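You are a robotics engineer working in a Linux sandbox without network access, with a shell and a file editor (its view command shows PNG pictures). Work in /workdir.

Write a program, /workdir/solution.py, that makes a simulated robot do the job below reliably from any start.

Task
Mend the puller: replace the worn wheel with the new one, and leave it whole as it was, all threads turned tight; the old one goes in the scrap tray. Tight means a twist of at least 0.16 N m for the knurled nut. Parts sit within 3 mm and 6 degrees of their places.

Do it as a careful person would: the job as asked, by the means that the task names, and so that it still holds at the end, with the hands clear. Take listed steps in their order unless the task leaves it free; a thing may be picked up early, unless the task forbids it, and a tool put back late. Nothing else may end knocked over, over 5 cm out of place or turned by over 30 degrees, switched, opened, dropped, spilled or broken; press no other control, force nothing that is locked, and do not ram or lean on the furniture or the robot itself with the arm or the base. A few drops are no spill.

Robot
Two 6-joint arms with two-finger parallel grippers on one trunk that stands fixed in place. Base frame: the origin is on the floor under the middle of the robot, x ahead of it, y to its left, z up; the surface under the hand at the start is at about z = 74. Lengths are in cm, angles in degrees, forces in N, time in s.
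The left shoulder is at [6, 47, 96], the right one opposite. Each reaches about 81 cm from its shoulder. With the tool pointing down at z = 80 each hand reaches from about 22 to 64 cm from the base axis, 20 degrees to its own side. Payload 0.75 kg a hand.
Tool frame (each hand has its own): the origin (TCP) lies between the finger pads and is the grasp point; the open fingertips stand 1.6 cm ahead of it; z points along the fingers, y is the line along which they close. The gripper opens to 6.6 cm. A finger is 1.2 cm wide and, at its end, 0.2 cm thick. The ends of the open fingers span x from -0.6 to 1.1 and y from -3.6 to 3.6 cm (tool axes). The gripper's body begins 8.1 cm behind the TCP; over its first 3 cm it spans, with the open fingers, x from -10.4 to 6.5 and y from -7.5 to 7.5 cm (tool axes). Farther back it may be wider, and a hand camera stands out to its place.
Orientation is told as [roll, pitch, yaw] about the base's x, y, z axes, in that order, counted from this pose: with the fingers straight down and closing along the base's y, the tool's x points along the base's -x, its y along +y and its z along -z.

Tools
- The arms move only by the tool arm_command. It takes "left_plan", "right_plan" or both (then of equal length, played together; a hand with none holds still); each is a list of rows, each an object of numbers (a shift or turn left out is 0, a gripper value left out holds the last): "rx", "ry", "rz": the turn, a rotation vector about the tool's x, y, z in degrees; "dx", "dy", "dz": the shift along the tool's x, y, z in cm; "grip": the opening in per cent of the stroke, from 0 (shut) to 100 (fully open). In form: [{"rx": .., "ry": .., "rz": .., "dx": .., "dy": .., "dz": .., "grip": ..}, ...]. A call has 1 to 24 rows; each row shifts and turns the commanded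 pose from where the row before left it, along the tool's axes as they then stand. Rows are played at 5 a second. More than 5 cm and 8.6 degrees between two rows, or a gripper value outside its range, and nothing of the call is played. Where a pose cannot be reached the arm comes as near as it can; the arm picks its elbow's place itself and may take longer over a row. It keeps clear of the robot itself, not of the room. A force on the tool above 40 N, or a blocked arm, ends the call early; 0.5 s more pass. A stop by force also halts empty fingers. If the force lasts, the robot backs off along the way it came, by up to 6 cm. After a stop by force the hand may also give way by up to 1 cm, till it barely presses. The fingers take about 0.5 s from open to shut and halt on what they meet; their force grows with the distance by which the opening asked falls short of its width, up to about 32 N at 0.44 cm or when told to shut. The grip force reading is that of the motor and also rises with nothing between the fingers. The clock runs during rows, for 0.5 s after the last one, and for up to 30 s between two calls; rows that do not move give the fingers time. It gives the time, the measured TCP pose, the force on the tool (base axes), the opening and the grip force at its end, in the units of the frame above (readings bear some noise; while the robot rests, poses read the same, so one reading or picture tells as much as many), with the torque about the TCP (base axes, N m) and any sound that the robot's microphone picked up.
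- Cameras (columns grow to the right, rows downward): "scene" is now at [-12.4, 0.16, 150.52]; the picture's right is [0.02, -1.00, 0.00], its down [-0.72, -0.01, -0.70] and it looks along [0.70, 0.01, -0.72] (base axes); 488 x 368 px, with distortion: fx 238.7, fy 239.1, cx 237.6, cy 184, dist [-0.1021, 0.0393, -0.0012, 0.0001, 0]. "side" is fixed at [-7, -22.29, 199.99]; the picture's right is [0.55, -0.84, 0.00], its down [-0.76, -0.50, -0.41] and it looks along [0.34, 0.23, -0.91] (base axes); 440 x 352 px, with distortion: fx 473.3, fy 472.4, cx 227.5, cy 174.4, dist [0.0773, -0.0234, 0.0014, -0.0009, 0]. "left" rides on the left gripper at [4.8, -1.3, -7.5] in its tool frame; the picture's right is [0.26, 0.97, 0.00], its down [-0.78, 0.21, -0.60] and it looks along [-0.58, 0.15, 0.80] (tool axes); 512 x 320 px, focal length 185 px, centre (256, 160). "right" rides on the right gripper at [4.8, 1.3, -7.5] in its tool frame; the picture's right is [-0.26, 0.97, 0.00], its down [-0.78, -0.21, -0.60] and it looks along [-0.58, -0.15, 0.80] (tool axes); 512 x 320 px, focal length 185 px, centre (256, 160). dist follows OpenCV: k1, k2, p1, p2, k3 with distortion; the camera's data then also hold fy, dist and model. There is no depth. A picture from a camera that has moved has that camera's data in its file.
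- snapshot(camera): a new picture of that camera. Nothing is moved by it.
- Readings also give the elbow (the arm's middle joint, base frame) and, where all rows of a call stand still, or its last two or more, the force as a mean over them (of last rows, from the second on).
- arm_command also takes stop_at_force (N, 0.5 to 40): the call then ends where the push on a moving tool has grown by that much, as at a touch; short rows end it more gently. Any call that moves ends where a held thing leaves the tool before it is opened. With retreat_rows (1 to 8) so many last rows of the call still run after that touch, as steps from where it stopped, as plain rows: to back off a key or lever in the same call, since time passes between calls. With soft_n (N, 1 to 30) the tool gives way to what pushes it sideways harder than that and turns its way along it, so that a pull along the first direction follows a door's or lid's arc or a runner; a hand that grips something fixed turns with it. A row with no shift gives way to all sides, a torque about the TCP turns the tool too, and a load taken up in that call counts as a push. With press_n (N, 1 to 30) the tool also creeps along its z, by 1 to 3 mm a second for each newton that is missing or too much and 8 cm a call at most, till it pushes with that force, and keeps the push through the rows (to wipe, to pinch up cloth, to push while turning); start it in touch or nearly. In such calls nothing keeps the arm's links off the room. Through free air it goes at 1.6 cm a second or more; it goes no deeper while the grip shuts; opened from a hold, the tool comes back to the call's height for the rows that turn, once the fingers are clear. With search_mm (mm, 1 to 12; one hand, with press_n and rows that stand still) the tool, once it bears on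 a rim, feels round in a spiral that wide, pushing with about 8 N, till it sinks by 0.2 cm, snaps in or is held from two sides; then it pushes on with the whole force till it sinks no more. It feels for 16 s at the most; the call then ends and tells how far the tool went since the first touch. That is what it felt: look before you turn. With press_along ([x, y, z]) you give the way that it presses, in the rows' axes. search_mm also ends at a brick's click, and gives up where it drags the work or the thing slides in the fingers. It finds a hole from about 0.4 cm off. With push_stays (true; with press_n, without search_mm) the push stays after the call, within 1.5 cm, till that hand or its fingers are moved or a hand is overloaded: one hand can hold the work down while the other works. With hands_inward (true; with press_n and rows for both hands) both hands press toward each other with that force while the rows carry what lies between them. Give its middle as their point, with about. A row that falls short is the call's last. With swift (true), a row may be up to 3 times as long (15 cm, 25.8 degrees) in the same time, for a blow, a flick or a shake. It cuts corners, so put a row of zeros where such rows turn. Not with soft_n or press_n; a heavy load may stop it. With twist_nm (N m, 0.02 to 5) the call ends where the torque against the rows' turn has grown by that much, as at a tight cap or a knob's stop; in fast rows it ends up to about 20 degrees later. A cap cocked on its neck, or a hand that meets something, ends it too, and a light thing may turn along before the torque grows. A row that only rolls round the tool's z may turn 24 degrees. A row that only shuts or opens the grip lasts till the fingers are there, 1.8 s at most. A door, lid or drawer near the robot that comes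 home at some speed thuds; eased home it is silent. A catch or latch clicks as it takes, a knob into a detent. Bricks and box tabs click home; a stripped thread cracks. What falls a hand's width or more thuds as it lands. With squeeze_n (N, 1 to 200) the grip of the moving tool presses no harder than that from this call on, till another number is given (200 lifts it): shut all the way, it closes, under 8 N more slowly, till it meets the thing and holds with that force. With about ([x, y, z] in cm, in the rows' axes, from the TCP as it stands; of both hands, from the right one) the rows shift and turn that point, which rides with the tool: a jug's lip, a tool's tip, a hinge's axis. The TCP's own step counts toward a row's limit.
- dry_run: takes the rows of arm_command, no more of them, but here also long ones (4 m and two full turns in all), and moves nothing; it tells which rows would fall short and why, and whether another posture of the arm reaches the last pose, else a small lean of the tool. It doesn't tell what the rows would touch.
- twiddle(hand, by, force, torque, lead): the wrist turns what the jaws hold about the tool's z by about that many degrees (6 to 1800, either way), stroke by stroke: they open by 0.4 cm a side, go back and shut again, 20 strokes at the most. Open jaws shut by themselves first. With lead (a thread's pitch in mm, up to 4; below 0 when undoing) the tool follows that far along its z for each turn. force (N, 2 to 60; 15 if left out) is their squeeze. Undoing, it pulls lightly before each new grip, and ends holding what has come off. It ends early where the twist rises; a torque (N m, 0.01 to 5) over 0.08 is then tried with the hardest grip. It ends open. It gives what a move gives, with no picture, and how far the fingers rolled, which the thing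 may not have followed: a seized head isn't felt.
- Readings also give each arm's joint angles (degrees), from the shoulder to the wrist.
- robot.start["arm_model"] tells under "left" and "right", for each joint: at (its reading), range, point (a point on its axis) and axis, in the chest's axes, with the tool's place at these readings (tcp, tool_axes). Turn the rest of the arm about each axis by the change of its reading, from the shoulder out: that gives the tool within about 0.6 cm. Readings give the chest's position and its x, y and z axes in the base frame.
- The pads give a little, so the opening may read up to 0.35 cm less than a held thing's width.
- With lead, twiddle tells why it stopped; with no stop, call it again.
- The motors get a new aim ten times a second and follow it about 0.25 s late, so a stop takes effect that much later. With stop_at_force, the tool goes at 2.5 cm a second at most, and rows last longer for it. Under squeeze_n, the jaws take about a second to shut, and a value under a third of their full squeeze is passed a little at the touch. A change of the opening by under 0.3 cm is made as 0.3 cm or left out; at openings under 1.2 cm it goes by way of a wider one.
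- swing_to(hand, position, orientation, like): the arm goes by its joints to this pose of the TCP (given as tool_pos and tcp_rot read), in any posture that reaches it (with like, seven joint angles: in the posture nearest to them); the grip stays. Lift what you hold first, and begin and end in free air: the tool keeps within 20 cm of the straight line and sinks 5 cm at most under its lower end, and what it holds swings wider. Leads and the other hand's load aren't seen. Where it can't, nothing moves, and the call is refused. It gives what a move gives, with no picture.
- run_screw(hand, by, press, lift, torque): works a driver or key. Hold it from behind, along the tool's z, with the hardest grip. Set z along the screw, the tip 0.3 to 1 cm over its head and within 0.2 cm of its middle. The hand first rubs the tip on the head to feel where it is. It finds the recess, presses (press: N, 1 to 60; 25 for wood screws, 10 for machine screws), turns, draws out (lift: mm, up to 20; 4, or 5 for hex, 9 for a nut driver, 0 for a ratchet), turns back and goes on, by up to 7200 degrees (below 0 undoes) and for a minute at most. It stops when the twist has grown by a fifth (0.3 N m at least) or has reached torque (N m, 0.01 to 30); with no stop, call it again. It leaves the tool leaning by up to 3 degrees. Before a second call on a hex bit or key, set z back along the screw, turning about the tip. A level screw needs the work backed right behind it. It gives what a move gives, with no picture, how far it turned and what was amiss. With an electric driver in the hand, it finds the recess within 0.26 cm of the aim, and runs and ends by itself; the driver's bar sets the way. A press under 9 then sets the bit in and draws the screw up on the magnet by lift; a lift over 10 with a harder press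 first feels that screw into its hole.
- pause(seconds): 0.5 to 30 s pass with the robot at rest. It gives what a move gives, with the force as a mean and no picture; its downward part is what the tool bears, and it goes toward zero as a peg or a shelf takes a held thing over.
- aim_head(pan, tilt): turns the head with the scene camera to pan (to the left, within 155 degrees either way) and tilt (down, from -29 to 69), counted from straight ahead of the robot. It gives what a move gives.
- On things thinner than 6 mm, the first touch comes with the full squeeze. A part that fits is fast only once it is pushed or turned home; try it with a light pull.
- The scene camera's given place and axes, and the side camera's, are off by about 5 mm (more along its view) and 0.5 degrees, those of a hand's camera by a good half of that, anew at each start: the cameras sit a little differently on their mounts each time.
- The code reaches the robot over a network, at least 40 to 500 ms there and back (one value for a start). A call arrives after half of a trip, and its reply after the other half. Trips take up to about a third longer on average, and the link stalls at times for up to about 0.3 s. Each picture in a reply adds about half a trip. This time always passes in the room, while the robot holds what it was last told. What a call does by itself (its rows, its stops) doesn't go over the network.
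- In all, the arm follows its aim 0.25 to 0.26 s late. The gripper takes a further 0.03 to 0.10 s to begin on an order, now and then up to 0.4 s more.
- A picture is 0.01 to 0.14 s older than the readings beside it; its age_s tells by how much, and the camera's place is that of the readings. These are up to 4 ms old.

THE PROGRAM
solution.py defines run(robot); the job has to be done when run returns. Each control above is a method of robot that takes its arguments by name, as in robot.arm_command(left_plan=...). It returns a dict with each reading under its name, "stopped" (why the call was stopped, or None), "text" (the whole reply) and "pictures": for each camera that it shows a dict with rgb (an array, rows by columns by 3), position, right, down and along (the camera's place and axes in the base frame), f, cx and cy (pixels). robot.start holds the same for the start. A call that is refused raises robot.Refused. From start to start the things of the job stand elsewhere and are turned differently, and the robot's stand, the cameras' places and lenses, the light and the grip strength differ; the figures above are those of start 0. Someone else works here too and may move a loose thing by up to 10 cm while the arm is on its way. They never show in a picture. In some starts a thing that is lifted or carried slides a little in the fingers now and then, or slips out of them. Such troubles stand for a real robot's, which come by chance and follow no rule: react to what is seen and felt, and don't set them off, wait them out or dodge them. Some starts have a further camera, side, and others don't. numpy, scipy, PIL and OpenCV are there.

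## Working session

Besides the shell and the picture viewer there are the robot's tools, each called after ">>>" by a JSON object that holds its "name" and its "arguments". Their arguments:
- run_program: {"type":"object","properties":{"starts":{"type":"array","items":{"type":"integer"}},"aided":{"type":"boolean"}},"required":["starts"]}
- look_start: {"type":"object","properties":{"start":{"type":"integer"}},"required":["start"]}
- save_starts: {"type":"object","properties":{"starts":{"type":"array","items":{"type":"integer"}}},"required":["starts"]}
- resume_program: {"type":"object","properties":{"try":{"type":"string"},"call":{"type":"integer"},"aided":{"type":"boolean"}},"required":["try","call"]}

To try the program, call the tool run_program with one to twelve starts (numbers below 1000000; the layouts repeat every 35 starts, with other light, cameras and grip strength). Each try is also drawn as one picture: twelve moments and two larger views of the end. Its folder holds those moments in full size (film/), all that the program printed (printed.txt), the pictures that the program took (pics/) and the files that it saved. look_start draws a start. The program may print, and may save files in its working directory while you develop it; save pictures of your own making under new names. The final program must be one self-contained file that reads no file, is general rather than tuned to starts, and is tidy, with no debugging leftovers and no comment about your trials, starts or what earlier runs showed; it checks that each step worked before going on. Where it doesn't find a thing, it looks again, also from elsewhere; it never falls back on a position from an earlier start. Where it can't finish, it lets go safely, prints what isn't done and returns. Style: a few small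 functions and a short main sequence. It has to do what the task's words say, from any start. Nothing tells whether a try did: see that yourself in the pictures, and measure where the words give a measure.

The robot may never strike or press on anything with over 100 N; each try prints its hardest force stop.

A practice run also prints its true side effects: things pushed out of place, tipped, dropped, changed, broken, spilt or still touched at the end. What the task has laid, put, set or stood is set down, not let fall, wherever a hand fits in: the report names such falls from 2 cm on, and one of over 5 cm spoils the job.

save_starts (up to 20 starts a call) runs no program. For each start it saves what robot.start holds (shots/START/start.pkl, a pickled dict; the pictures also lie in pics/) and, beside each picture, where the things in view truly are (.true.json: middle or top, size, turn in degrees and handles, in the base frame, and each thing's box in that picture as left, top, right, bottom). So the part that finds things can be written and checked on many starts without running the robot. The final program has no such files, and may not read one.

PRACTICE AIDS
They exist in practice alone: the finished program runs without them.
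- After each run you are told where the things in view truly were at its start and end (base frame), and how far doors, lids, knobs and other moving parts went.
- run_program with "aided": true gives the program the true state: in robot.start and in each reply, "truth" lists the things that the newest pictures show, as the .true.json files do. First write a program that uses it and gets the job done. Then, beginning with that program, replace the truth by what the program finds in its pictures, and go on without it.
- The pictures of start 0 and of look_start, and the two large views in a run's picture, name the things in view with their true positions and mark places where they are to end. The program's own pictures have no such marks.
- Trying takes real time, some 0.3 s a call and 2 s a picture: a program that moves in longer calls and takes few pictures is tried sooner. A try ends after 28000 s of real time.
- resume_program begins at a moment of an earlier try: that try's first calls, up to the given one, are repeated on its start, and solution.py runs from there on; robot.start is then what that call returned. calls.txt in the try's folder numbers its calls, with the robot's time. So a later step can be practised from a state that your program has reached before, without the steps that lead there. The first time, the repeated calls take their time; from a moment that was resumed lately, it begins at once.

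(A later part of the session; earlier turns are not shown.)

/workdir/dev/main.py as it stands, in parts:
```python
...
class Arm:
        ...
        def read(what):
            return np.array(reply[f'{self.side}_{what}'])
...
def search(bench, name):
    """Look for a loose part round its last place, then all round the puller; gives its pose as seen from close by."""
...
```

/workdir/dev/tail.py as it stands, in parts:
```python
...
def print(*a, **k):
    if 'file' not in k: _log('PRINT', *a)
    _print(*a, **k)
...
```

View /workdir/runs/048_start92/film.png

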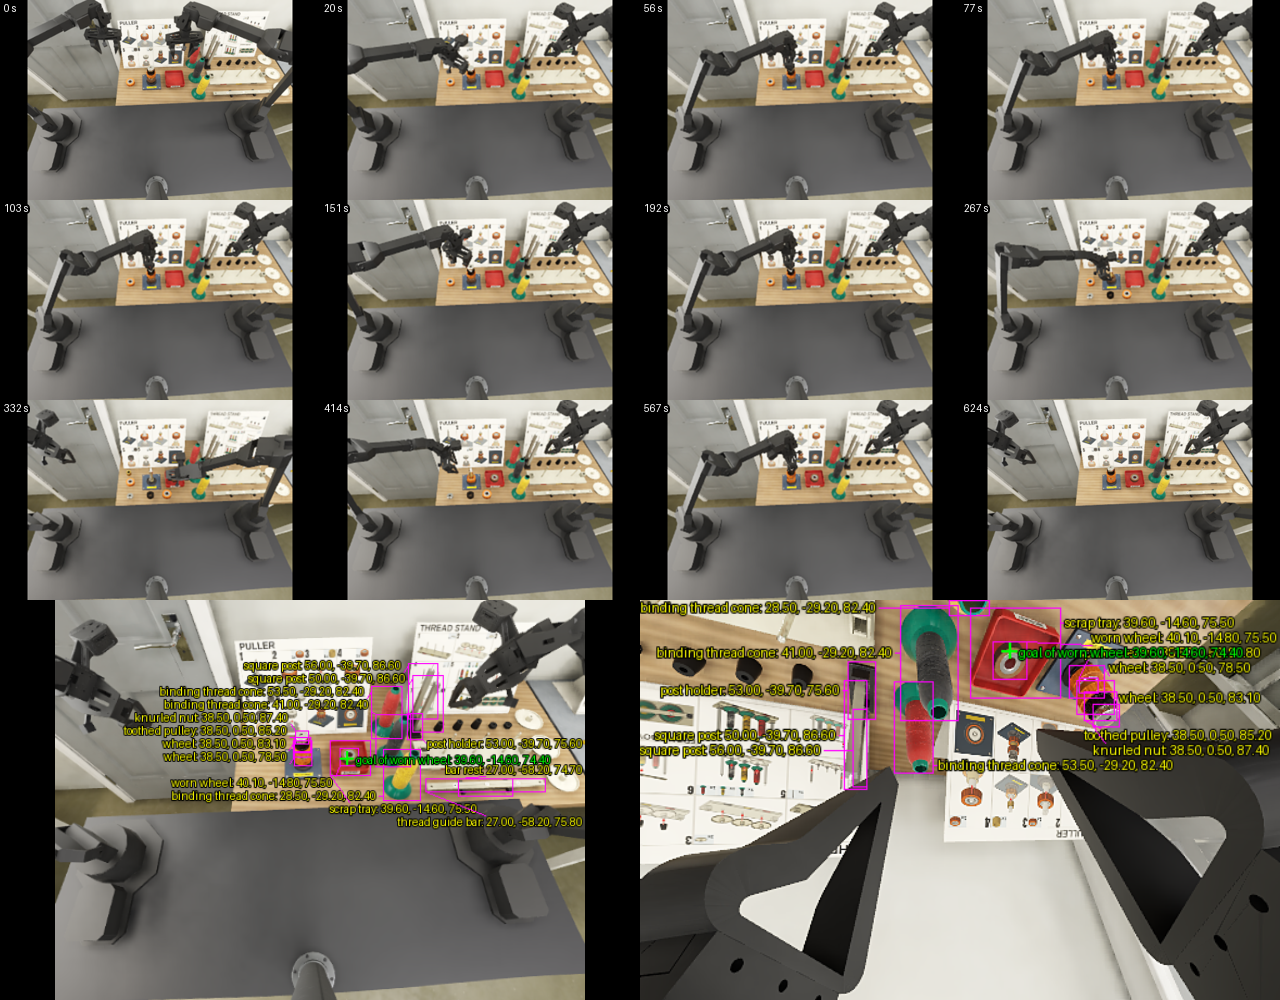

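>>> {"name": "run_program", "arguments": {"starts": [93,94,95,96,98,99,100,101,103,104,105,106]}}

```text
start 93: the program ran to its end; ended at 608 s after 331 calls; force stops 0; side effects: none; picture: runs/049_start93/film.png
truly, at the start (base frame, cm): wheel middle [44.8, 16.4, 75.1], turned 56.0 degrees; spacer sleeve middle [38.5, 0.5, 80.8], turned -90.0 degrees; wheel middle [38.5, 0.5, 83.1], turned -90.0 degrees; toothed pulley middle [38.5, 0.5, 85.2], turned -90.0 degrees; knurled nut middle [38.5, 0.5, 87.3], turned -90.0 degrees; worn wheel middle [38.5, 0.5, 78.5], turned -90.0 degrees; scrap tray top [39.5, -14.7, 74.4], turned -90.0 degrees; binding thread cone middle [28.5, -29.2, 82.4], turned -40.0 degrees; binding thread cone middle [41.0, -29.2, 82.4], turned 10.0 degrees; scrap tray middle [39.5, -14.7, 75.5], turned -90.0 degrees; binding thread cone middle [53.5, -29.2, 82.4], turned -90.0 degrees; square post middle [50.0, -39.7, 86.6], turned -90.0 degrees
truly, at the end (base frame, cm): wheel middle [38.4, 0.5, 78.5], turned -34.0 degrees; spacer sleeve middle [38.5, 0.5, 80.8], turned -110.0 degrees; wheel middle [38.5, 0.4, 83.1], turned -80.0 degrees; toothed pulley middle [38.5, 0.5, 85.2], turned -98.0 degrees; knurled nut middle [38.5, 0.5, 87.4], turned 139.0 degrees; worn wheel middle [40.3, -15.2, 75.5], turned -177.0 degrees; scrap tray top [39.6, -14.6, 74.4], turned -90.0 degrees; binding thread cone middle [28.5, -29.2, 82.4], turned -40.0 degrees; binding thread cone middle [41.0, -29.2, 82.4], turned 10.0 degrees; square post middle [50.0, -39.7, 86.6], turned -90.0 degrees; square post middle [56.0, -39.7, 86.6], turned -90.0 degrees; binding thread cone middle [53.5, -29.2, 82.4], turned -90.0 degrees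; scrap tray middle [39.6, -14.6, 75.5], turned -90.0 degrees; thread guide bar middle [27.0, -58.2, 75.8], turned -90.0 degrees; post holder middle [53.0, -39.7, 75.6], turned 0.0 degrees; bar rest middle [27.0, -58.2, 74.7], turned -90.0 degrees
The puller is mended and the worn wheel lies in the scrap tray.

start 94: the program ran to its end; ended at 578 s after 336 calls; force stops 0; side effects: none; picture: runs/049_start94/film.png
truly, at the start (base frame, cm): wheel middle [37.0, 15.5, 75.1], turned 128.0 degrees; spacer sleeve middle [38.5, 0.5, 80.8], turned -90.0 degrees; wheel middle [38.5, 0.5, 83.1], turned -90.0 degrees; toothed pulley middle [38.5, 0.5, 85.2], turned -90.0 degrees; knurled nut middle [38.5, 0.5, 87.3], turned -90.0 degrees; worn wheel middle [38.5, 0.5, 78.5], turned -90.0 degrees; scrap tray top [39.5, -14.7, 74.4], turned -90.0 degrees; binding thread cone middle [28.5, -29.2, 82.4], turned -40.0 degrees; binding thread cone middle [41.0, -29.2, 82.4], turned 10.0 degrees; scrap tray middle [39.5, -14.7, 75.5], turned -90.0 degrees; binding thread cone middle [53.5, -29.2, 82.4], turned -90.0 degrees; square post middle [50.0, -39.7, 86.6], turned -90.0 degrees
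truly, at the end (base frame, cm): wheel middle [38.5, 0.5, 78.5], turned 28.0 degrees; spacer sleeve middle [38.5, 0.5, 80.8], turned -78.0 degrees; wheel middle [38.5, 0.5, 83.1], turned -70.0 degrees; toothed pulley middle [38.5, 0.5, 85.2], turned -88.0 degrees; knurled nut middle [38.5, 0.5, 87.3], turned -97.0 degrees; worn wheel middle [39.8, -15.0, 75.5], turned 167.0 degrees; scrap tray top [39.6, -14.6, 74.4], turned -90.0 degrees; binding thread cone middle [28.5, -29.2, 82.4], turned -40.0 degrees; binding thread cone middle [41.0, -29.2, 82.4], turned 10.0 degrees; square post middle [50.0, -39.7, 86.6], turned -90.0 degrees; square post middle [56.0, -39.7, 86.6], turned -90.0 degrees; binding thread cone middle [53.5, -29.2, 82.4], turned -90.0 degrees; scrap tray middle [39.6, -14.6, 75.5], turned -90.0 degrees; thread guide bar middle [27.0, -58.2, 75.8], turned -90.0 degrees; bar rest middle [27.0, -58.2, 74.7], turned -90.0 degrees; post holder middle [53.0, -39.7, 75.6], turned 0.0 degrees
truly, parts that move: door lever turns from 0 (shut) to 40 (open) degrees: -0 at the start, -0 to -0 on the way, -0 at the end
The puller is mended and the worn wheel lies in the scrap tray.

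start 95: the program ran to its end; ended at 518 s after 319 calls; force stops 0; side effects: none; picture: runs/049_start95/film.png
truly, at the start (base frame, cm): wheel middle [34.4, 26.3, 75.1], turned -133.0 degrees; wheel middle [38.5, 10.5, 83.1], turned -90.0 degrees; toothed pulley middle [38.5, 10.5, 85.2], turned -90.0 degrees; knurled nut middle [38.5, 10.5, 87.3], turned -90.0 degrees; worn wheel middle [38.5, 10.5, 78.5], turned -90.0 degrees; scrap tray top [39.5, -4.7, 74.4], turned -90.0 degrees; binding thread cone middle [28.5, -19.2, 82.4], turned -40.0 degrees; binding thread cone middle [41.0, -19.2, 82.4], turned 10.0 degrees; scrap tray middle [39.5, -4.7, 75.5], turned -90.0 degrees; binding thread cone middle [53.5, -19.2, 82.4], turned -90.0 degrees; door lever middle [71.4, 51.2, 102.1], turned to -0.0 degrees (shut 0.0, open 40.0); square post middle [50.0, -29.7, 86.6], turned -90.0 degrees; puller leaflet middle [65.8, 10.2, 87.3], turned -86.0 degrees; square post middle [56.0, -29.7, 86.6], turned -90.0 degrees
truly, at the end (base frame, cm): wheel middle [38.5, 10.6, 78.5], turned 109.0 degrees; spacer sleeve middle [38.5, 10.5, 80.8], turned -90.0 degrees; wheel middle [38.5, 10.5, 83.1], turned -75.0 degrees; toothed pulley middle [38.4, 10.5, 85.2], turned -99.0 degrees; knurled nut middle [38.5, 10.5, 87.3], turned 142.0 degrees; worn wheel middle [39.5, -3.8, 75.5], turned -20.0 degrees; scrap tray top [39.4, -4.3, 74.4], turned -89.0 degrees; binding thread cone middle [28.5, -19.2, 82.4], turned -40.0 degrees; square post middle [50.0, -29.7, 86.6], turned -90.0 degrees; binding thread cone middle [41.0, -19.2, 82.4], turned 10.0 degrees; square post middle [56.0, -29.7, 86.6], turned -90.0 degrees; thread guide bar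 middle [27.0, -48.2, 75.8], turned -90.0 degrees; bar rest middle [27.0, -48.2, 74.7], turned -90.0 degrees; thread stand foot middle [40.0, -48.2, 79.7], turned -90.0 degrees; binding thread cone middle [53.5, -19.2, 82.4], turned -90.0 degrees; cone holder middle [52.0, -39.2, 75.7], turned -90.0 degrees
truly, parts that move: door lever turns from 0 (shut) to 40 (open) degrees: -0 at the start, -0 to -0 on the way, -0 at the end
The puller is mended and the worn wheel lies in the scrap tray.

start 96: the program ran to its end; ended at 547 s after 326 calls; force stops 0; side effects: none; picture: runs/049_start96/film.png
truly, at the start (base frame, cm): wheel middle [48.1, 6.8, 75.1], turned -104.0 degrees; wheel middle [38.5, 0.5, 83.1], turned -90.0 degrees; toothed pulley middle [38.5, 0.5, 85.2], turned -90.0 degrees; knurled nut middle [38.5, 0.5, 87.3], turned -90.0 degrees; worn wheel middle [38.5, 0.5, 78.5], turned -90.0 degrees; scrap tray top [39.5, -14.7, 74.4], turned -90.0 degrees; binding thread cone middle [28.5, -29.2, 82.4], turned -40.0 degrees; binding thread cone middle [41.0, -29.2, 82.4], turned 10.0 degrees; scrap tray middle [39.5, -14.7, 75.5], turned -90.0 degrees; binding thread cone middle [53.5, -29.2, 82.4], turned -90.0 degrees; square post middle [50.0, -39.7, 86.6], turned -90.0 degrees; square post middle [56.0, -39.7, 86.6], turned -90.0 degrees; puller leaflet middle [63.6, 0.8, 87.3], turned -91.0 degrees; post holder middle [53.0, -39.7, 75.6], turned 0.0 degrees
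truly, at the end (base frame, cm): wheel middle [38.5, 0.5, 78.5], turned -130.0 degrees; spacer sleeve middle [38.5, 0.5, 80.8], turned -87.0 degrees; wheel middle [38.5, 0.5, 83.1], turned -79.0 degrees; toothed pulley middle [38.5, 0.5, 85.2], turned -73.0 degrees; knurled nut middle [38.5, 0.5, 87.4], turned 140.0 degrees; worn wheel middle [40.4, -15.0, 75.5], turned -176.0 degrees; scrap tray top [39.6, -14.5, 74.4], turned -90.0 degrees; binding thread cone middle [28.5, -29.2, 82.4], turned -40.0 degrees; binding thread cone middle [41.0, -29.2, 82.4], turned 10.0 degrees; square post middle [50.0, -39.7, 86.6], turned -90.0 degrees; square post middle [56.0, -39.7, 86.6], turned -90.0 degrees; binding thread cone middle [53.5, -29.2, 82.4], turned -90.0 degrees; scrap tray middle [39.6, -14.5, 75.5], turned -90.0 degrees; thread guide bar middle [27.0, -58.2, 75.8], turned -90.0 degrees; bar rest middle [27.0, -58.2, 74.7], turned -90.0 degrees; post holder middle [53.0, -39.7, 75.6], turned 0.0 degrees
The puller is mended and the worn wheel lies in the scrap tray.

start 98: the program ran to its end; ended at 513 s after 315 calls; force stops 0; side effects: none; picture: runs/049_start98/film.png
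truly, at the start (base frame, cm): wheel middle [34.4, 16.7, 75.1], turned -165.0 degrees; wheel middle [38.5, 5.5, 83.1], turned -90.0 degrees; toothed pulley middle [38.5, 5.5, 85.2], turned -90.0 degrees; knurled nut middle [38.5, 5.5, 87.3], turned -90.0 degrees; worn wheel middle [38.5, 5.5, 78.5], turned -90.0 degrees; scrap tray top [39.5, -9.7, 74.4], turned -90.0 degrees; binding thread cone middle [28.5, -24.2, 82.4], turned -40.0 degrees; binding thread cone middle [41.0, -24.2, 82.4], turned 10.0 degrees; scrap tray middle [39.5, -9.7, 75.5], turned -90.0 degrees; binding thread cone middle [53.5, -24.2, 82.4], turned -90.0 degrees; square post middle [50.0, -34.7, 86.6], turned -90.0 degrees; puller leaflet middle [58.4, 5.3, 87.3], turned -90.0 degrees; square post middle [56.0, -34.7, 86.6], turned -90.0 degrees; post holder middle [53.0, -34.7, 75.6], turned 0.0 degrees
truly, at the end (base frame, cm): wheel middle [38.5, 5.5, 78.5], turned 83.0 degrees; spacer sleeve middle [38.5, 5.5, 80.8], turned -94.0 degrees; wheel middle [38.5, 5.5, 83.1], turned -91.0 degrees; toothed pulley middle [38.5, 5.5, 85.2], turned -106.0 degrees; knurled nut middle [38.5, 5.5, 87.4], turned 142.0 degrees; worn wheel middle [39.3, -9.7, 75.5], turned -16.0 degrees; scrap tray top [39.5, -9.6, 74.4], turned -90.0 degrees; binding thread cone middle [28.5, -24.2, 82.4], turned -40.0 degrees; binding thread cone middle [41.0, -24.2, 82.4], turned 10.0 degrees; square post middle [50.0, -34.7, 86.6], turned -90.0 degrees; square post middle [56.0, -34.7, 86.6], turned -90.0 degrees; binding thread cone middle [53.5, -24.2, 82.4], turned -90.0 degrees; thread guide bar middle [27.0, -53.2, 75.8], turned -90.0 degrees; bar rest middle [27.0, -53.2, 74.7], turned -90.0 degrees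; thread stand foot middle [40.0, -53.2, 79.7], turned -90.0 degrees; post holder middle [53.0, -34.7, 75.6], turned 0.0 degrees
The puller is mended and the worn wheel lies in the scrap tray.

start 99: the program ran to its end; ended at 643 s after 339 calls; force stops 0; side effects: none; picture: runs/049_start99/film.png
truly, at the start (base frame, cm): wheel middle [31.8, 12.9, 75.1], turned -32.0 degrees; wheel middle [38.5, 0.5, 83.1], turned -90.0 degrees; toothed pulley middle [38.5, 0.5, 85.2], turned -90.0 degrees; knurled nut middle [38.5, 0.5, 87.3], turned -90.0 degrees; worn wheel middle [38.5, 0.5, 78.5], turned -90.0 degrees; scrap tray top [39.5, -14.7, 74.4], turned -90.0 degrees; binding thread cone middle [28.5, -29.2, 82.4], turned -40.0 degrees; binding thread cone middle [41.0, -29.2, 82.4], turned 10.0 degrees; scrap tray middle [39.5, -14.7, 75.5], turned -90.0 degrees; puller leaflet middle [61.1, -0.9, 87.3], turned -83.0 degrees; binding thread cone middle [53.5, -29.2, 82.4], turned -90.0 degrees; square post middle [50.0, -39.7, 86.6], turned -90.0 degrees
truly, at the end (base frame, cm): wheel middle [38.5, 0.5, 78.5], turned 14.0 degrees; spacer sleeve middle [38.5, 0.5, 80.8], turned -84.0 degrees; wheel middle [38.5, 0.5, 83.1], turned -71.0 degrees; toothed pulley middle [38.5, 0.5, 85.2], turned -87.0 degrees; knurled nut middle [38.5, 0.5, 87.4], turned 159.0 degrees; worn wheel middle [40.0, -14.6, 75.5], turned -116.0 degrees; scrap tray top [39.6, -14.6, 74.4], turned -90.0 degrees; binding thread cone middle [28.5, -29.2, 82.4], turned -40.0 degrees; binding thread cone middle [41.0, -29.2, 82.4], turned 10.0 degrees; square post middle [50.0, -39.7, 86.6], turned -90.0 degrees; square post middle [56.0, -39.7, 86.6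], turned -90.0 degrees; binding thread cone middle [53.5, -29.2, 82.4], turned -90.0 degrees; scrap tray middle [39.6, -14.6, 75.5], turned -90.0 degrees; thread guide bar middle [27.0, -58.2, 75.8], turned -90.0 degrees; bar rest middle [27.0, -58.2, 74.7], turned -90.0 degrees; post holder middle [53.0, -39.7, 75.6], turned 0.0 degrees
truly, parts that move: door lever turns from 0 (shut) to 40 (open) degrees: -0 at the start, -0 to -0 on the way, -0 at the end
The puller is mended and the worn wheel lies in the scrap tray.

start 100: the program ran to its end; ended at 546 s after 327 calls; force stops 0; side effects: none; picture: runs/049_start100/film.png
truly, at the start (base frame, cm): wheel middle [33.8, 9.7, 75.1], turned -141.0 degrees; wheel middle [38.5, -4.5, 83.1], turned -90.0 degrees; toothed pulley middle [38.5, -4.5, 85.2], turned -90.0 degrees; knurled nut middle [38.5, -4.5, 87.3], turned -90.0 degrees; worn wheel middle [38.5, -4.5, 78.5], turned -90.0 degrees; scrap tray top [39.5, -19.7, 74.4], turned -90.0 degrees; binding thread cone middle [28.5, -34.2, 82.4], turned -40.0 degrees; binding thread cone middle [41.0, -34.2, 82.4], turned 10.0 degrees; scrap tray middle [39.5, -19.7, 75.5], turned -90.0 degrees; binding thread cone middle [53.5, -34.2, 82.4], turned -90.0 degrees; square post middle [50.0, -44.7, 86.6], turned -90.0 degrees
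truly, at the end (base frame, cm): wheel middle [38.5, -4.4, 78.5], turned -167.0 degrees; spacer sleeve middle [38.5, -4.5, 80.8], turned -92.0 degrees; wheel middle [38.5, -4.5, 83.1], turned -76.0 degrees; toothed pulley middle [38.5, -4.4, 85.2], turned -75.0 degrees; knurled nut middle [38.5, -4.5, 87.4], turned 158.0 degrees; worn wheel middle [39.7, -19.7, 75.5], turned -118.0 degrees; scrap tray top [39.5, -19.7, 74.4], turned -90.0 degrees; binding thread cone middle [28.5, -34.2, 82.4], turned -40.0 degrees; binding thread cone middle [41.0, -34.2, 82.4], turned 10.0 degrees; square post middle [50.0, -44.7, 86.6], turned -90.0 degrees; binding thread cone middle [53.5, -34.2, 82.4], turned -90.0 degrees; square post middle [56.0, -44.7, 86.6], turned -90.0 degrees; scrap tray middle [39.5, -19.7, 75.5], turned -90.0 degrees; door lever middle [71.4, 36.2, 102.1], turned to -0.0 degrees (shut 0.0, open 40.0)
truly, parts that move: door lever turns from 0 (shut) to 40 (open) degrees: -0 at the start, -0 to -0 on the way, -0 at the end
The puller is mended and the worn wheel lies in the scrap tray.

start 101: the program ran to its end; ended at 621 s after 333 calls; force stops 0; side effects: none; picture: runs/049_start101/film.png
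truly, at the start (base frame, cm): wheel middle [43.7, 7.5, 75.1], turned 110.0 degrees; spacer sleeve middle [38.5, -4.5, 80.8], turned -90.0 degrees; wheel middle [38.5, -4.5, 83.1], turned -90.0 degrees; toothed pulley middle [38.5, -4.5, 85.2], turned -90.0 degrees; knurled nut middle [38.5, -4.5, 87.3], turned -90.0 degrees; worn wheel middle [38.5, -4.5, 78.5], turned -90.0 degrees; scrap tray top [39.5, -19.7, 74.4], turned -90.0 degrees; binding thread cone middle [28.5, -34.2, 82.4], turned -40.0 degrees; binding thread cone middle [41.0, -34.2, 82.4], turned 10.0 degrees; scrap tray middle [39.5, -19.7, 75.5], turned -90.0 degrees; binding thread cone middle [53.5, -34.2, 82.4], turned -90.0 degrees; puller leaflet middle [60.7, -4.1, 87.3], turned -90.0 degrees; square post middle [50.0, -44.7, 86.6], turned -90.0 degrees; square post middle [56.0, -44.7, 86.6], turned -90.0 degrees
truly, at the end (base frame, cm): wheel middle [38.5, -4.5, 78.5], turned 58.0 degrees; spacer sleeve middle [38.5, -4.5, 80.8], turned -81.0 degrees; wheel middle [38.5, -4.5, 83.1], turned -92.0 degrees; toothed pulley middle [38.4, -4.5, 85.2], turned -169.0 degrees; knurled nut middle [38.5, -4.5, 87.3], turned -5.0 degrees; worn wheel middle [39.8, -19.6, 75.5], turned -117.0 degrees; scrap tray top [39.6, -19.6, 74.4], turned -90.0 degrees; binding thread cone middle [28.5, -34.2, 82.4], turned -40.0 degrees; binding thread cone middle [41.0, -34.2, 82.4], turned 10.0 degrees; square post middle [50.0, -44.7, 86.6], turned -90.0 degrees; binding thread cone middle [53.5, -34.2, 82.4], turned -90.0 degrees; square post middle [56.0, -44.7, 86.6], turned -90.0 degrees; scrap tray middle [39.6, -19.6, 75.5], turned -90.0 degrees; post holder middle [53.0, -44.7, 75.6], turned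 0.0 degrees
truly, parts that move: door lever turns from 0 (shut) to 40 (open) degrees: -0 at the start, -0 to -0 on the way, -0 at the end
Setback: the pulley is not where it was.
The puller is mended and the worn wheel lies in the scrap tray.

start 103: the program ran to its end; ended at 581 s after 331 calls; force stops 0; side effects: none; picture: runs/049_start103/film.png
truly, at the start (base frame, cm): wheel middle [32.0, 11.7, 75.1], turned 151.0 degrees; spacer sleeve middle [43.5, 5.5, 80.8], turned -90.0 degrees; wheel middle [43.5, 5.5, 83.1], turned -90.0 degrees; toothed pulley middle [43.5, 5.5, 85.2], turned -90.0 degrees; knurled nut middle [43.5, 5.5, 87.3], turned -90.0 degrees; worn wheel middle [43.5, 5.5, 78.5], turned -90.0 degrees; scrap tray top [44.5, -9.7, 74.4], turned -90.0 degrees; binding thread cone middle [33.5, -24.2, 82.4], turned -40.0 degrees; binding thread cone middle [46.0, -24.2, 82.4], turned 10.0 degrees; scrap tray middle [44.5, -9.7, 75.5], turned -90.0 degrees; binding thread cone middle [58.5, -24.2, 82.4], turned -90.0 degrees; square post middle [55.0, -34.7, 86.6], turned -90.0 degrees; puller leaflet middle [66.6, 6.4, 87.3], turned -88.0 degrees; square post middle [61.0, -34.7, 86.6], turned -90.0 degrees; post holder middle [58.0, -34.7, 75.6], turned 0.0 degrees
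truly, at the end (base frame, cm): wheel middle [43.5, 5.5, 78.5], turned 155.0 degrees; spacer sleeve middle [43.5, 5.5, 80.8], turned -82.0 degrees; wheel middle [43.5, 5.5, 83.1], turned -87.0 degrees; toothed pulley middle [43.5, 5.5, 85.2], turned -103.0 degrees; knurled nut middle [43.5, 5.5, 87.4], turned 140.0 degrees; worn wheel middle [44.8, -9.5, 75.5], turned -148.0 degrees; scrap tray top [44.6, -9.6, 74.4], turned -90.0 degrees; binding thread cone middle [33.5, -24.2, 82.4], turned -40.0 degrees; binding thread cone middle [46.0, -24.2, 82.4], turned 10.0 degrees; square post middle [55.0, -34.7, 86.6], turned -90.0 degrees; thread guide bar middle [32.0, -53.2, 75.8], turned -90.0 degrees; bar rest middle [32.0, -53.2, 74.7], turned -90.0 degrees; square post middle [61.0, -34.7, 86.6], turned -90.0 degrees; binding thread cone middle [58.5, -24.2, 82.4], turned -90.0 degrees; thread stand foot middle [45.0, -53.2, 79.7], turned -90.0 degrees
The puller is mended and the worn wheel lies in the scrap tray.

start 104: the program ran to its end; ended at 598 s after 325 calls; force stops 0; side effects: none; picture: runs/049_start104/film.png
truly, at the start (base frame, cm): wheel middle [34.6, 18.1, 75.1], turned -81.0 degrees; wheel middle [43.5, 5.5, 83.1], turned -90.0 degrees; toothed pulley middle [43.5, 5.5, 85.2], turned -90.0 degrees; knurled nut middle [43.5, 5.5, 87.3], turned -90.0 degrees; worn wheel middle [43.5, 5.5, 78.5], turned -90.0 degrees; scrap tray top [44.5, -9.7, 74.4], turned -90.0 degrees; binding thread cone middle [33.5, -24.2, 82.4], turned -40.0 degrees; binding thread cone middle [46.0, -24.2, 82.4], turned 10.0 degrees; scrap tray middle [44.5, -9.7, 75.5], turned -90.0 degrees; puller leaflet middle [64.8, 5.6, 87.3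], turned -84.0 degrees; binding thread cone middle [58.5, -24.2, 82.4], turned -90.0 degrees; square post middle [55.0, -34.7, 86.6], turned -90.0 degrees
truly, at the end (base frame, cm): wheel middle [43.5, 5.5, 78.5], turned 7.0 degrees; spacer sleeve middle [43.5, 5.4, 80.8], turned -81.0 degrees; wheel middle [43.5, 5.5, 83.1], turned -90.0 degrees; toothed pulley middle [43.5, 5.5, 85.2], turned -88.0 degrees; knurled nut middle [43.5, 5.5, 87.4], turned 138.0 degrees; worn wheel middle [45.0, -9.5, 75.5], turned -123.0 degrees; scrap tray top [44.6, -9.6, 74.4], turned -90.0 degrees; binding thread cone middle [33.5, -24.2, 82.4], turned -40.0 degrees; binding thread cone middle [46.0, -24.2, 82.4], turned 10.0 degrees; square post middle [55.0, -34.7, 86.6], turned -90.0 degrees; thread guide bar middle [32.0, -53.2, 75.8], turned -90.0 degrees; square post middle [61.0, -34.7, 86.6], turned -90.0 degrees; bar rest middle [32.0, -53.2, 74.7], turned -90.0 degrees; binding thread cone middle [58.5, -24.2, 82.4], turned -90.0 degrees; thread stand foot middle [45.0, -53.2, 79.7], turned -90.0 degrees
The puller is mended and the worn wheel lies in the scrap tray.

start 105: the program ran to its end; ended at 541 s after 333 calls; force stops 0; side effects: none; picture: runs/049_start105/film.png
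truly, at the start (base frame, cm): wheel middle [35.4, 16.2, 75.1], turned 81.0 degrees; wheel middle [38.5, 0.5, 83.1], turned -90.0 degrees; toothed pulley middle [38.5, 0.5, 85.2], turned -90.0 degrees; knurled nut middle [38.5, 0.5, 87.3], turned -90.0 degrees; worn wheel middle [38.5, 0.5, 78.5], turned -90.0 degrees; scrap tray top [39.5, -14.7, 74.4], turned -90.0 degrees; binding thread cone middle [28.5, -29.2, 82.4], turned -40.0 degrees; binding thread cone middle [41.0, -29.2, 82.4], turned 10.0 degrees; scrap tray middle [39.5, -14.7, 75.5], turned -90.0 degrees; binding thread cone middle [53.5, -29.2, 82.4], turned -90.0 degrees; square post middle [50.0, -39.7, 86.6], turned -90.0 degrees; square post middle [56.0, -39.7, 86.6], turned -90.0 degrees; puller leaflet middle [64.8, 1.5, 87.3], turned -92.0 degrees; post holder middle [53.0, -39.7, 75.6], turned 0.0 degrees
truly, at the end (base frame, cm): wheel middle [38.5, 0.5, 78.5], turned 103.0 degrees; spacer sleeve middle [38.5, 0.5, 80.8], turned -103.0 degrees; wheel middle [38.5, 0.5, 83.1], turned -79.0 degrees; toothed pulley middle [38.5, 0.5, 85.2], turned -98.0 degrees; knurled nut middle [38.5, 0.5, 87.4], turned 173.0 degrees; worn wheel middle [39.9, -14.1, 75.5], turned -111.0 degrees; scrap tray top [39.6, -14.6, 74.4], turned -90.0 degrees; binding thread cone middle [28.5, -29.2, 82.4], turned -40.0 degrees; binding thread cone middle [41.0, -29.2, 82.4], turned 10.0 degrees; square post middle [50.0, -39.7, 86.6], turned -90.0 degrees; square post middle [56.0, -39.7, 86.6], turned -90.0 degrees; binding thread cone middle [53.5, -29.2, 82.4], turned -90.0 degrees; scrap tray middle [39.6, -14.6, 75.5], turned -90.0 degrees; thread guide bar middle [27.0, -58.2, 75.8], turned -90.0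 degrees; post holder middle [53.0, -39.7, 75.6], turned 0.0 degrees; bar rest middle [27.0, -58.2, 74.7], turned -90.0 degrees
truly, parts that move: door lever turns from 0 (shut) to 40 (open) degrees: -0 at the start, -0 to -0 on the way, -0 at the end
The puller is mended and the worn wheel lies in the scrap tray.

start 106: the program ran to its end; ended at 552 s after 333 calls; force stops 0; side effects: none; picture: runs/049_start106/film.png
truly, at the start (base frame, cm): wheel middle [39.4, 18.4, 75.1], turned -142.0 degrees; spacer sleeve middle [43.5, 5.5, 80.8], turned -90.0 degrees; wheel middle [43.5, 5.5, 83.1], turned -90.0 degrees; toothed pulley middle [43.5, 5.5, 85.2], turned -90.0 degrees; knurled nut middle [43.5, 5.5, 87.3], turned -90.0 degrees; worn wheel middle [43.5, 5.5, 78.5], turned -90.0 degrees; scrap tray top [44.5, -9.7, 74.4], turned -90.0 degrees; binding thread cone middle [33.5, -24.2, 82.4], turned -40.0 degrees; binding thread cone middle [46.0, -24.2, 82.4], turned 10.0 degrees; scrap tray middle [44.5, -9.7, 75.5], turned -90.0 degrees; binding thread cone middle [58.5, -24.2, 82.4], turned -90.0 degrees; square post middle [55.0, -34.7, 86.6], turned -90.0 degrees; square post middle [61.0, -34.7, 86.6], turned -90.0 degrees; door lever middle [76.4, 46.2, 102.1], turned to -0.0 degrees (shut 0.0, open 40.0); puller leaflet middle [71.9, 3.6, 87.3], turned -89.0 degrees; post holder middle [58.0, -34.7, 75.6], turned 0.0 degrees
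truly, at the end (base frame, cm): wheel middle [43.5, 5.5, 78.5], turned -59.0 degrees; spacer sleeve middle [43.5, 5.5, 80.8], turned -171.0 degrees; wheel middle [43.5, 5.5, 83.1], turned -86.0 degrees; toothed pulley middle [43.5, 5.5, 85.2], turned -85.0 degrees; knurled nut middle [43.5, 5.5, 87.4], turned 144.0 degrees; worn wheel middle [44.7, -9.6, 75.5], turned -137.0 degrees; scrap tray top [44.5, -9.7, 74.4], turned -90.0 degrees; binding thread cone middle [33.5, -24.2, 82.4], turned -40.0 degrees; binding thread cone middle [46.0, -24.2, 82.4], turned 10.0 degrees; square post middle [55.0, -34.7, 86.6], turned -90.0 degrees; thread guide bar middle [32.0, -53.2, 75.8], turned -90.0 degrees; square post middle [61.0, -34.7, 86.6], turned -90.0 degrees; bar rest middle [32.0, -53.2, 74.7], turned -90.0 degrees; binding thread cone middle [58.5, -24.2, 82.4], turned -90.0 degrees; thread stand foot middle [45.0, -53.2, 79.7], turned -90.0 degrees
truly, parts that move: door lever turns from 0 (shut) to 40 (open) degrees: -0 at the start, -0 to -0 on the way, -0 at the end
The puller is mended and the worn wheel lies in the scrap tray.
```

```bash
cd /workdir && cat tn.py; echo ------; cat dev/tail.py | head -120; echo ------; python3 tn.py 047; python3 tn.py 046; ls; ls dev | head -100
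```

```text
import sys,glob,re,numpy as np
rows=[]
for d in sorted(glob.glob('/workdir/runs/0[2-9]*_*')):
    if len(sys.argv)>1 and not any(a in d for a in sys.argv[1:]): continue
    try: L=open(d+'/log.txt').read().split('\n')
    except Exception: continue
    k=[i for i,l in enumerate(L) if '== start_nut' in l]
    if not k or not any('== tighten' in l for l in L[k[-1]:]): continue
    total=0; held=True; j=None; strokes=[]; cur=[]; z=None; lean=''
    for l in L[k[-1]:]:
        if '== tighten' in l: lean=l.split('tighten')[1].split()
        if 'grip 100' in l:
            if held and cur: strokes.append(cur)
            held=False; cur=[]
        if 'grip 0' in l: held=True
        m=re.search(r'roll (-?\d+) \[(.*?)\].*j6 (\S+)',l)
        if m:
            a=-float(m.group(3)); T=[float(x) for x in m.group(2).split(',')]
            if held and j is not None: total+=abs(a-j); cur.append((int(m.group(1)),round(a-j),T[2],round(np.hypot(*T[:2]),2)))
            j=a
        m=re.search(r'knurled nut \[(.*?)\]',l)
        if m: z=m.group(1).split()[2]
    if not strokes: continue
    false=sum(len(s)>1 for s in strokes[:-1])
    print(d.split('/')[-1],''.join(lean),'total',round(total),'z',z,'false',false,' '.join('%d:%.2f/%.1f'%x[1:] for x in strokes[-1]))
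------


# ======== development logging
import pickle, traceback, functools
np.set_printoptions(precision=2, suppress=True, linewidth=200)
_F = open('log.txt', 'w'); _S = dict(n=0, clock=0, truth=None, axis=np.zeros(3), last={}); _P = []
def _log(*a): print('%3d %4.0f' % (_S['n'], _S['clock']), *a, file=_F, flush=True)
def _short(v):
    if isinstance(v, Arm): return v.side
    if isinstance(v, (Bench, Picture)): return ''
    if isinstance(v, np.ndarray): return str(v[:3, 3] if v.shape == (4, 4) else v)
    if isinstance(v, (tuple, list)): return '(' + ','.join(_short(x) for x in v[:6]) + ')' if len(v) < 8 else '[%d]' % len(v)
    if isinstance(v, float): return '%.2f' % v
    return str(v)
def _wrap(name, when):
    f = globals()[name]
    def g(*a, **k):
        if when == 'in': _log('==', name, *map(_short, a))
        r = f(*a, **k)
        if when == 'out': _log('  ', name, *[x for x in a if isinstance(x, str)], '->', _short(r))
        return r
    globals()[name] = g
for _n in 'take_off unscrew pick_up lay_down put_on start_nut tighten recover search turn_up'.split(): _wrap(_n, 'in')
for _n in 'plan fit_part height_on_shaft discern'.split(): _wrap(_n, 'out')
_print = print
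def print(*a, **k):
    if 'file' not in k: _log('PRINT', *a)
    _print(*a, **k)
_push = Arm.push
def _pu(self, f, n, *a):
    z = self.pose()[2, 3]; _push(self, f, n, *a); r = self.pose()[2, 3] - z; _log('   push', f, 'rose %.2f' % r, 'at', self.pose()[:3, 3] - _S['axis'], 'F', self.force); return r
Arm.push = _pu
_fit = fit
def fit(*a, **k):
    r = _fit(*a, **k)
    if len(r[0]) == 6 and a[3][2, 2] > 0.1 and a[3][5, 5] < 0.1: _log('   fit%d share %.2f' % (len(r[0]), r[2]), r[0])
    return r
_fp = fit_puller
def fit_puller(*a, **k):
    r = _fp(*a, **k); _log('   fit9 share %.2f' % r[2], r[0]); return r
_match = match
def match(*a, **k):
    r = _match(*a, **k); _log('   match %.2f' % r[1], r[0][:3, 3]); return r
_move = Arm.move
def _m(self, *g, **k):
    r = _move(self, *g, **k); w = way(g[-1], self.pose())
    _log('  ', self.side[0], 'move', g[-1][:3, 3] - _S['axis'], 'miss', w[:3], '%.1f' % norm(w[3:]), 'F', self.force, 'w %.2f' % self.width); return r
Arm.move = _m
_snap = Arm.snapshot
def _s(self):
    p = _snap(self); _P.append(dict(n=_S['n'], data=_S['pic'], pose=self.pose(), mount=self.mount, width=self.width, held=self.held, load=self.load, truth=_S['truth'], stack=list(_S['bench'].stack), puller=_S['bench'].puller))
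    if self.held: _log('   held est', (self.pose() @ self.load)[:3, 3] - _S['axis'], 'load', self.load[:3, 3])
    return p
Arm.snapshot = _s
_survey = Bench.survey
def _sv(self, p):
    r = _survey(self, p); _S['axis'] = self.axis; _S['bench'] = self; _log('survey', r, self.axis, self.loose, self.tray[:3, 3] if r else None); return r
Bench.survey = _sv
class _Robot:
    def __init__(s, r): s.r, s.start, s.Refused = r, r.start, r.Refused
    def __getattr__(s, name):
        def call(**k):
            if 'bench' in _S and hasattr(_S['bench'], 'spots'):
                b = _S['bench']
                _CK[_S['n']] = pickle.dumps(({x: v for x, v in b.__dict__.items() if x not in ('robot', 'arms', 'working')}, [{x: v for x, v in a.__dict__.items() if x != 'robot'} for a in b.arms], b.working and b.working.side, _S.get('c0')))
            r = getattr(s.r, name)(**k); _S['n'] += 1; _S['clock'] = r.get('clock', _S['clock'])
            if name == 'snapshot':
                _S['pic'] = r['pictures'][k['camera']]; _S['truth'] = T = r.get('truth') or []
                out = []
                for t in T:
                    if t['name'] == 'knurled nut' and 'c0' not in _S: _S['c0'] = np.array(t['centre'][:2] + [74.])
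                for t in T:
                    if 'centre' in t and any(w in t['name'] for w in ('wheel', 'nut', 'pulley', 'sleeve', 'tray')):
                        key = (t['name'], tuple(t['centre']), t['tilt'], t['yaw'] if 'nut' in t['name'] else 0)
                        if key not in _S['last']:
                            _S['last'][key] = 1; out.append('%s %s tilt %s yaw %s' % (t['name'], np.r_[t['centre'][:2], t['centre'][2] - t['size'][2] / 2] - _S.get('c0', 0), t['tilt'], t['yaw']))
                if out: _log('   TRUE', '; '.join(out))
            else:
                odd = [l[:170] for l in r['text'].split('\n') if any(w in l for w in ('stopped', 'out of reach', 'sound', 'heard', 'would'))]
                if odd: _log('   !!', odd)
                rows = k.get('left_plan') or k.get('right_plan') or [{}]; side = 'left' if 'left_plan' in k else 'right'
                if 'grip' in rows[0]: _log('   grip', round(rows[0]['grip']), r[side + '_width'], r[side + '_finger_force'])
                elif 'rz' in rows[0] and 'dx' not in rows[0] and 'press_along' not in k: _log('   roll', round(sum(x.get('rz', 0) for x in rows)), r[side + '_torque'], r[side + '_ft_force'], 'j6', r[side + '_joint angles'][-1], 'z', r[side + '_tool_pos'][2])
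            return r
        return call
_CK = {}
def _restore(robot, name, n):
    d, arms, working, c0 = pickle.loads(pickle.load(open('/workdir/runs/%s/ck.pkl' % name, 'rb'))[n])
    b = Bench.__new__(Bench); b.__dict__.update(d); b.robot = robot; b.arms = []
    for x in arms:
        a = Arm.__new__(Arm); a.__dict__.update(x); a.robot = robot; b.arms.append(a)
    b.working = next((a for a in b.arms if a.side == working), None)
    _S.update(n=n, bench=b, axis=b.axis)
    if c0 is not None: _S['c0'] = c0
    return b
_run = run
def run(robot):
    try: _run(_Robot(robot))
    except Exception: _log(traceback.format_exc()); print(traceback.format_exc().split('\n')[-2])
    for p in _P: p['data'] = {k: v for k, v in p['data'].items() if k != 'rgb'}
    pickle.dump(_P, open('log.pkl', 'wb')); pickle.dump(_CK, open('ck.pkl', 'wb'))
------
047_start102 right6 total 1961 z 12.4 false 1 0:0.35/0.2
047_start111 left0 total 2026 z 12.4 false 1 2:0.34/0.3
047_start137 left4 total 1970 z 12.3 false 1 0:0.35/0.1
047_start277 left4 total 1968 z 12.3 false 1 0:0.31/0.1
047_start67 left4 total 1967 z 12.3 false 1 1:0.29/0.4
047_start97 right0 total 2028 z 12.4 false 1 -2:0.30/0.2 -3:0.29/0.3 -3:0.31/0.3
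046_start102 right6 total 2003 z 12.3 false 1 0:0.28/0.1 -3:0.22/0.3 -3:0.29/0.4
046_start137 left3 total 2000 z 12.3 false 1 0:0.24/0.4 3:0.27/0.2 2:0.42/0.2
046_start172 right6 total 1969 z 12.3 false 1 0:0.40/0.3
046_start207 left4 total 1999 z 12.3 false 1 1:0.17/0.2 2:0.29/0.1 3:0.40/0.2
046_start242 left3 total 1936 z 12.4 false 1 0:0.33/0.2
046_start67 left5 total 2099 z 12.4 false 1 1:0.23/0.1 4:0.15/0.2 2:0.20/0.3 2:0.35/0.3
__pycache__
all.txt
dev
ins.py
lg.sh
mk.sh
mont.py
pics
plans.sh
runs
se.py
shots
sm.py
sm2.py
solution.py
st.py
start0
tko.py
tn.py
truth.py
v
arm.py
ba0.py
ba1.py
ba2.py
base0.py
cam.py
e1.py
e10.py
e2.py
e3.py
e4.py
e5.py
e6.py
e7.py
e8.py
e9.py
ed.py
finger.pkl
fingerfit.py
fingerfit2.py
main.py
main_v30.py
main_v41.py
main_v42.py
main_v44.py
main_v46.py
main_v47.py
off.py
parts.py
t1.py
t10.py
t11.py
t12.py
t13.py
t14.py
t15.py
t16.py
t2.py
t3.py
t4.py
t5.py
t6.py
t62.py
t63.pkl
t63.py
t64.py
t65.py
t66.py
t67.py
t68.py
t69.py
t7.py
t70.py
t8.py
t9.py
tail.py
vis.py
x1.py
x2.py
x3.py
```

```bash
cd /workdir && python3 tn.py | awk '{print $1,$2,$4,$6}' | column -c 200 | head -60; for d in runs/047_start* runs/046_start*; do echo "$d: $(grep -o 'knurled nut \[[^]]*\] tilt [^ ]* yaw [^;]*' $d/log.txt | sed -n '1p;$p' | tr '\n' '|')"; done
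```

```text
runs/047_start102: knurled nut [ 0.   0.  12.3] tilt 0 yaw -90.0|knurled nut [ 0.   0.  12.4] tilt 0 yaw 157.0|
runs/047_start111: knurled nut [ 0.   0.  12.3] tilt 0 yaw -90.0|knurled nut [ 0.   0.  12.4] tilt 0 yaw 138.0|
runs/047_start137: knurled nut [ 0.   0.  12.3] tilt 0 yaw -90.0|knurled nut [ 0.   0.  12.3] tilt 0 yaw 160.0|
runs/047_start277: knurled nut [ 0.   0.  12.3] tilt 0 yaw -90.0|knurled nut [ 0.   0.  12.3] tilt 0 yaw 160.0|
runs/047_start67: knurled nut [ 0.   0.  12.3] tilt 0 yaw -90.0|knurled nut [ 0.   0.  12.3] tilt 0 yaw 161.0|
runs/047_start97: knurled nut [ 0.   0.  12.3] tilt 0 yaw -90.0|knurled nut [ 0.   0.  12.4] tilt 0 yaw 142.0|
runs/046_start102: knurled nut [ 0.   0.  12.3] tilt 0 yaw -90.0|knurled nut [ 0.   0.  12.3] tilt 0 yaw 122.0|
runs/046_start137: knurled nut [ 0.   0.  12.3] tilt 0 yaw -90.0|knurled nut [ 0.   0.  12.3] tilt 0 yaw 132.0|
runs/046_start172: knurled nut [ 0.   0.  12.3] tilt 0 yaw -90.0|knurled nut [ 0.   0.  12.3] tilt 0 yaw 150.0|
runs/046_start207: knurled nut [ 0.   0.  12.3] tilt 0 yaw -90.0|knurled nut [ 0.   0.  12.3] tilt 0 yaw 132.0|
runs/046_start242: knurled nut [ 0.   0.  12.3] tilt 0 yaw -90.0|knurled nut [ 0.   0.  12.4] tilt 0 yaw -168.0|
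runs/046_start67: knurled nut [ 0.   0.  12.3] tilt 0 yaw -90.0|knurled nut [ 0.   0.  12.4] tilt 0 yaw 16.0|bash: column: command not found
```

```bash
cd /workdir && awk '/== start_nut/{f=1} f' runs/047_start111/log.txt | grep -E "roll|grip|TRUE|==|push|!!" | cut -c1-200 | head -90
```

```text
249  466 == start_nut left  [48.03  9.16 88.62]
251  469    TRUE knurled nut [-2.3  1.6 18. ] tilt 1 yaw 135.0
253  471    TRUE knurled nut [ 0.1  0.2 16.6] tilt 0 yaw 135.0
257  480    push 6 rose -0.01 at [ 0.04  0.02 15.5 ] F [ 2.8 -2.4  8.2]
258  482    roll 138 [0.38, 0.16, 0.03] [4.7, -3.1, 11.4] j6 -139.5 z 89.77
259  486    push -7 rose 0.06 at [ 0.1  -0.03 15.46] F [ -0.2  -0.3 -12.3]
259  486 == tighten left  0
260  488    grip 100 6.6 0.0
261  492    roll -310 [-0.07, -0.03, 0.01] [-0.1, -0.3, -2.3] j6 154.6 z 89.79
265  497    grip 0 3.7 33.2
266  500    push 6 rose -0.01 at [ 0.08  0.07 14.79] F [-1.2  2.   6.5]
267  505    roll 308 [-0.35, 0.04, 0.08] [-5.7, 5.1, 4.3] j6 -154.2 z 88.95
268  507    grip 100 6.6 0.1
269  511    roll -310 [-0.03, 0.01, 0.0] [-4.0, 3.0, -0.6] j6 155.0 z 88.83
272  515    grip 0 3.65 32.4
273  520    roll 309 [-0.14, 0.11, 0.1] [1.2, -0.3, 5.5] j6 -154.8 z 88.7
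274  522    grip 100 6.6 0.1
275  526    roll -310 [-0.08, -0.15, -0.04] [-3.4, 3.0, -0.8] j6 154.7 z 88.59
278  530    grip 0 3.62 32.5
279  536    roll 309 [-0.1, 0.17, 0.08] [2.9, -2.1, 0.3] j6 -154.2 z 88.62
280  537    grip 100 6.6 0.1
281  541    roll -310 [-0.13, -0.05, -0.02] [0.6, -0.8, -1.3] j6 154.8 z 88.65
287  549    grip 0 3.65 33.8
288  554    roll 308 [-0.24, 0.01, 0.06] [0.7, -0.1, 0.9] j6 -154.0 z 88.86
289  556    grip 100 6.6 0.1
290  560    roll -310 [-0.05, -0.1, -0.02] [4.3, -2.6, -1.5] j6 154.7 z 88.89
294  565    grip 0 3.65 33.3
295  571    roll 308 [-0.24, -0.12, 0.05] [-1.0, 0.4, 0.5] j6 -154.3 z 88.78
296  572    grip 100 6.6 0.0
297  576    roll -310 [-0.1, -0.12, -0.03] [-3.5, 3.0, -2.2] j6 154.4 z 88.8
302  583    grip 0 3.7 33.2
303  589    roll 308 [0.02, 0.24, 0.08] [1.9, -1.3, 3.4] j6 -154.8 z 89.08
304  590    grip 100 6.58 0.1
305  594    roll -310 [-0.08, -0.11, -0.02] [0.0, 0.6, 0.3] j6 155.0 z 88.95
308  598    grip 0 3.67 32.7
309  602    !! ['stopped in row 14 (left hand): the torque grew by the amount asked; the commanded pose is now the measured one']
309  602    roll 309 [-0.02, -0.2, -0.31] [-3.2, 3.1, -0.1] j6 -13.3 z 89.13
310  603    roll 3 [0.07, 0.24, 0.16] [2.1, -2.5, 2.4] j6 -13.3 z 89.13
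311  604    roll 3 [0.03, 0.28, 0.34] [5.9, -5.7, 4.0] j6 -15.0 z 89.13
312  606    grip 100 6.6 0.1
313  608    roll -172 [-0.13, -0.12, -0.01] [-5.7, 3.9, -1.7] j6 154.4 z 88.94
316  612    grip 0 3.65 33.4
317  614    roll 3 [-0.01, 0.32, 0.34] [8.3, -8.1, -0.1] j6 152.8 z 88.86
318  615    grip 100 6.55 0.1
319  618    roll 150 [0.07, 0.06, 0.02] [2.1, -1.5, -1.0] j6 0.4 z 88.93
321  620    TRUE knurled nut [ 0.   0.  12.4] tilt 0 yaw 138.0
322  622    grip 100 6.55 0.1
```

```bash
cd /workdir && for d in runs/047_start* runs/046_start*; do python3 - "$d" <<'E'
import sys,re
L=open(sys.argv[1]+'/log.txt').read().split('\n')
k=[i for i,l in enumerate(L) if '== start_nut' in l][-1]
t=[i for i,l in enumerate(L) if '== tighten' in l][-1]
f=lambda ls:[m.group(1) for l in ls for m in [re.search(r'knurled nut \[.*?\] tilt \S+ yaw (\S+?)(;|$)',l)] if m]
print(sys.argv[1],'yaw when set on the thread',(f(L[:t]) or ['?'])[-1],'at the end',f(L[t:])[-1:])
E
done
```

```text
runs/047_start102 yaw when set on the thread 152.0 at the end ['157.0']
runs/047_start111 yaw when set on the thread 135.0 at the end ['138.0']
runs/047_start137 yaw when set on the thread 162.0 at the end ['160.0']
runs/047_start277 yaw when set on the thread 162.0 at the end ['160.0']
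runs/047_start67 yaw when set on the thread 162.0 at the end ['161.0']
runs/047_start97 yaw when set on the thread 143.0 at the end ['142.0']
runs/046_start102 yaw when set on the thread 123.0 at the end ['122.0']
runs/046_start137 yaw when set on the thread 132.0 at the end ['132.0']
runs/046_start172 yaw when set on the thread 152.0 at the end ['150.0']
runs/046_start207 yaw when set on the thread 133.0 at the end ['132.0']
runs/046_start242 yaw when set on the thread -167.0 at the end ['-168.0']
runs/046_start67 yaw when set on the thread 109.0 at the end ['16.0']
```

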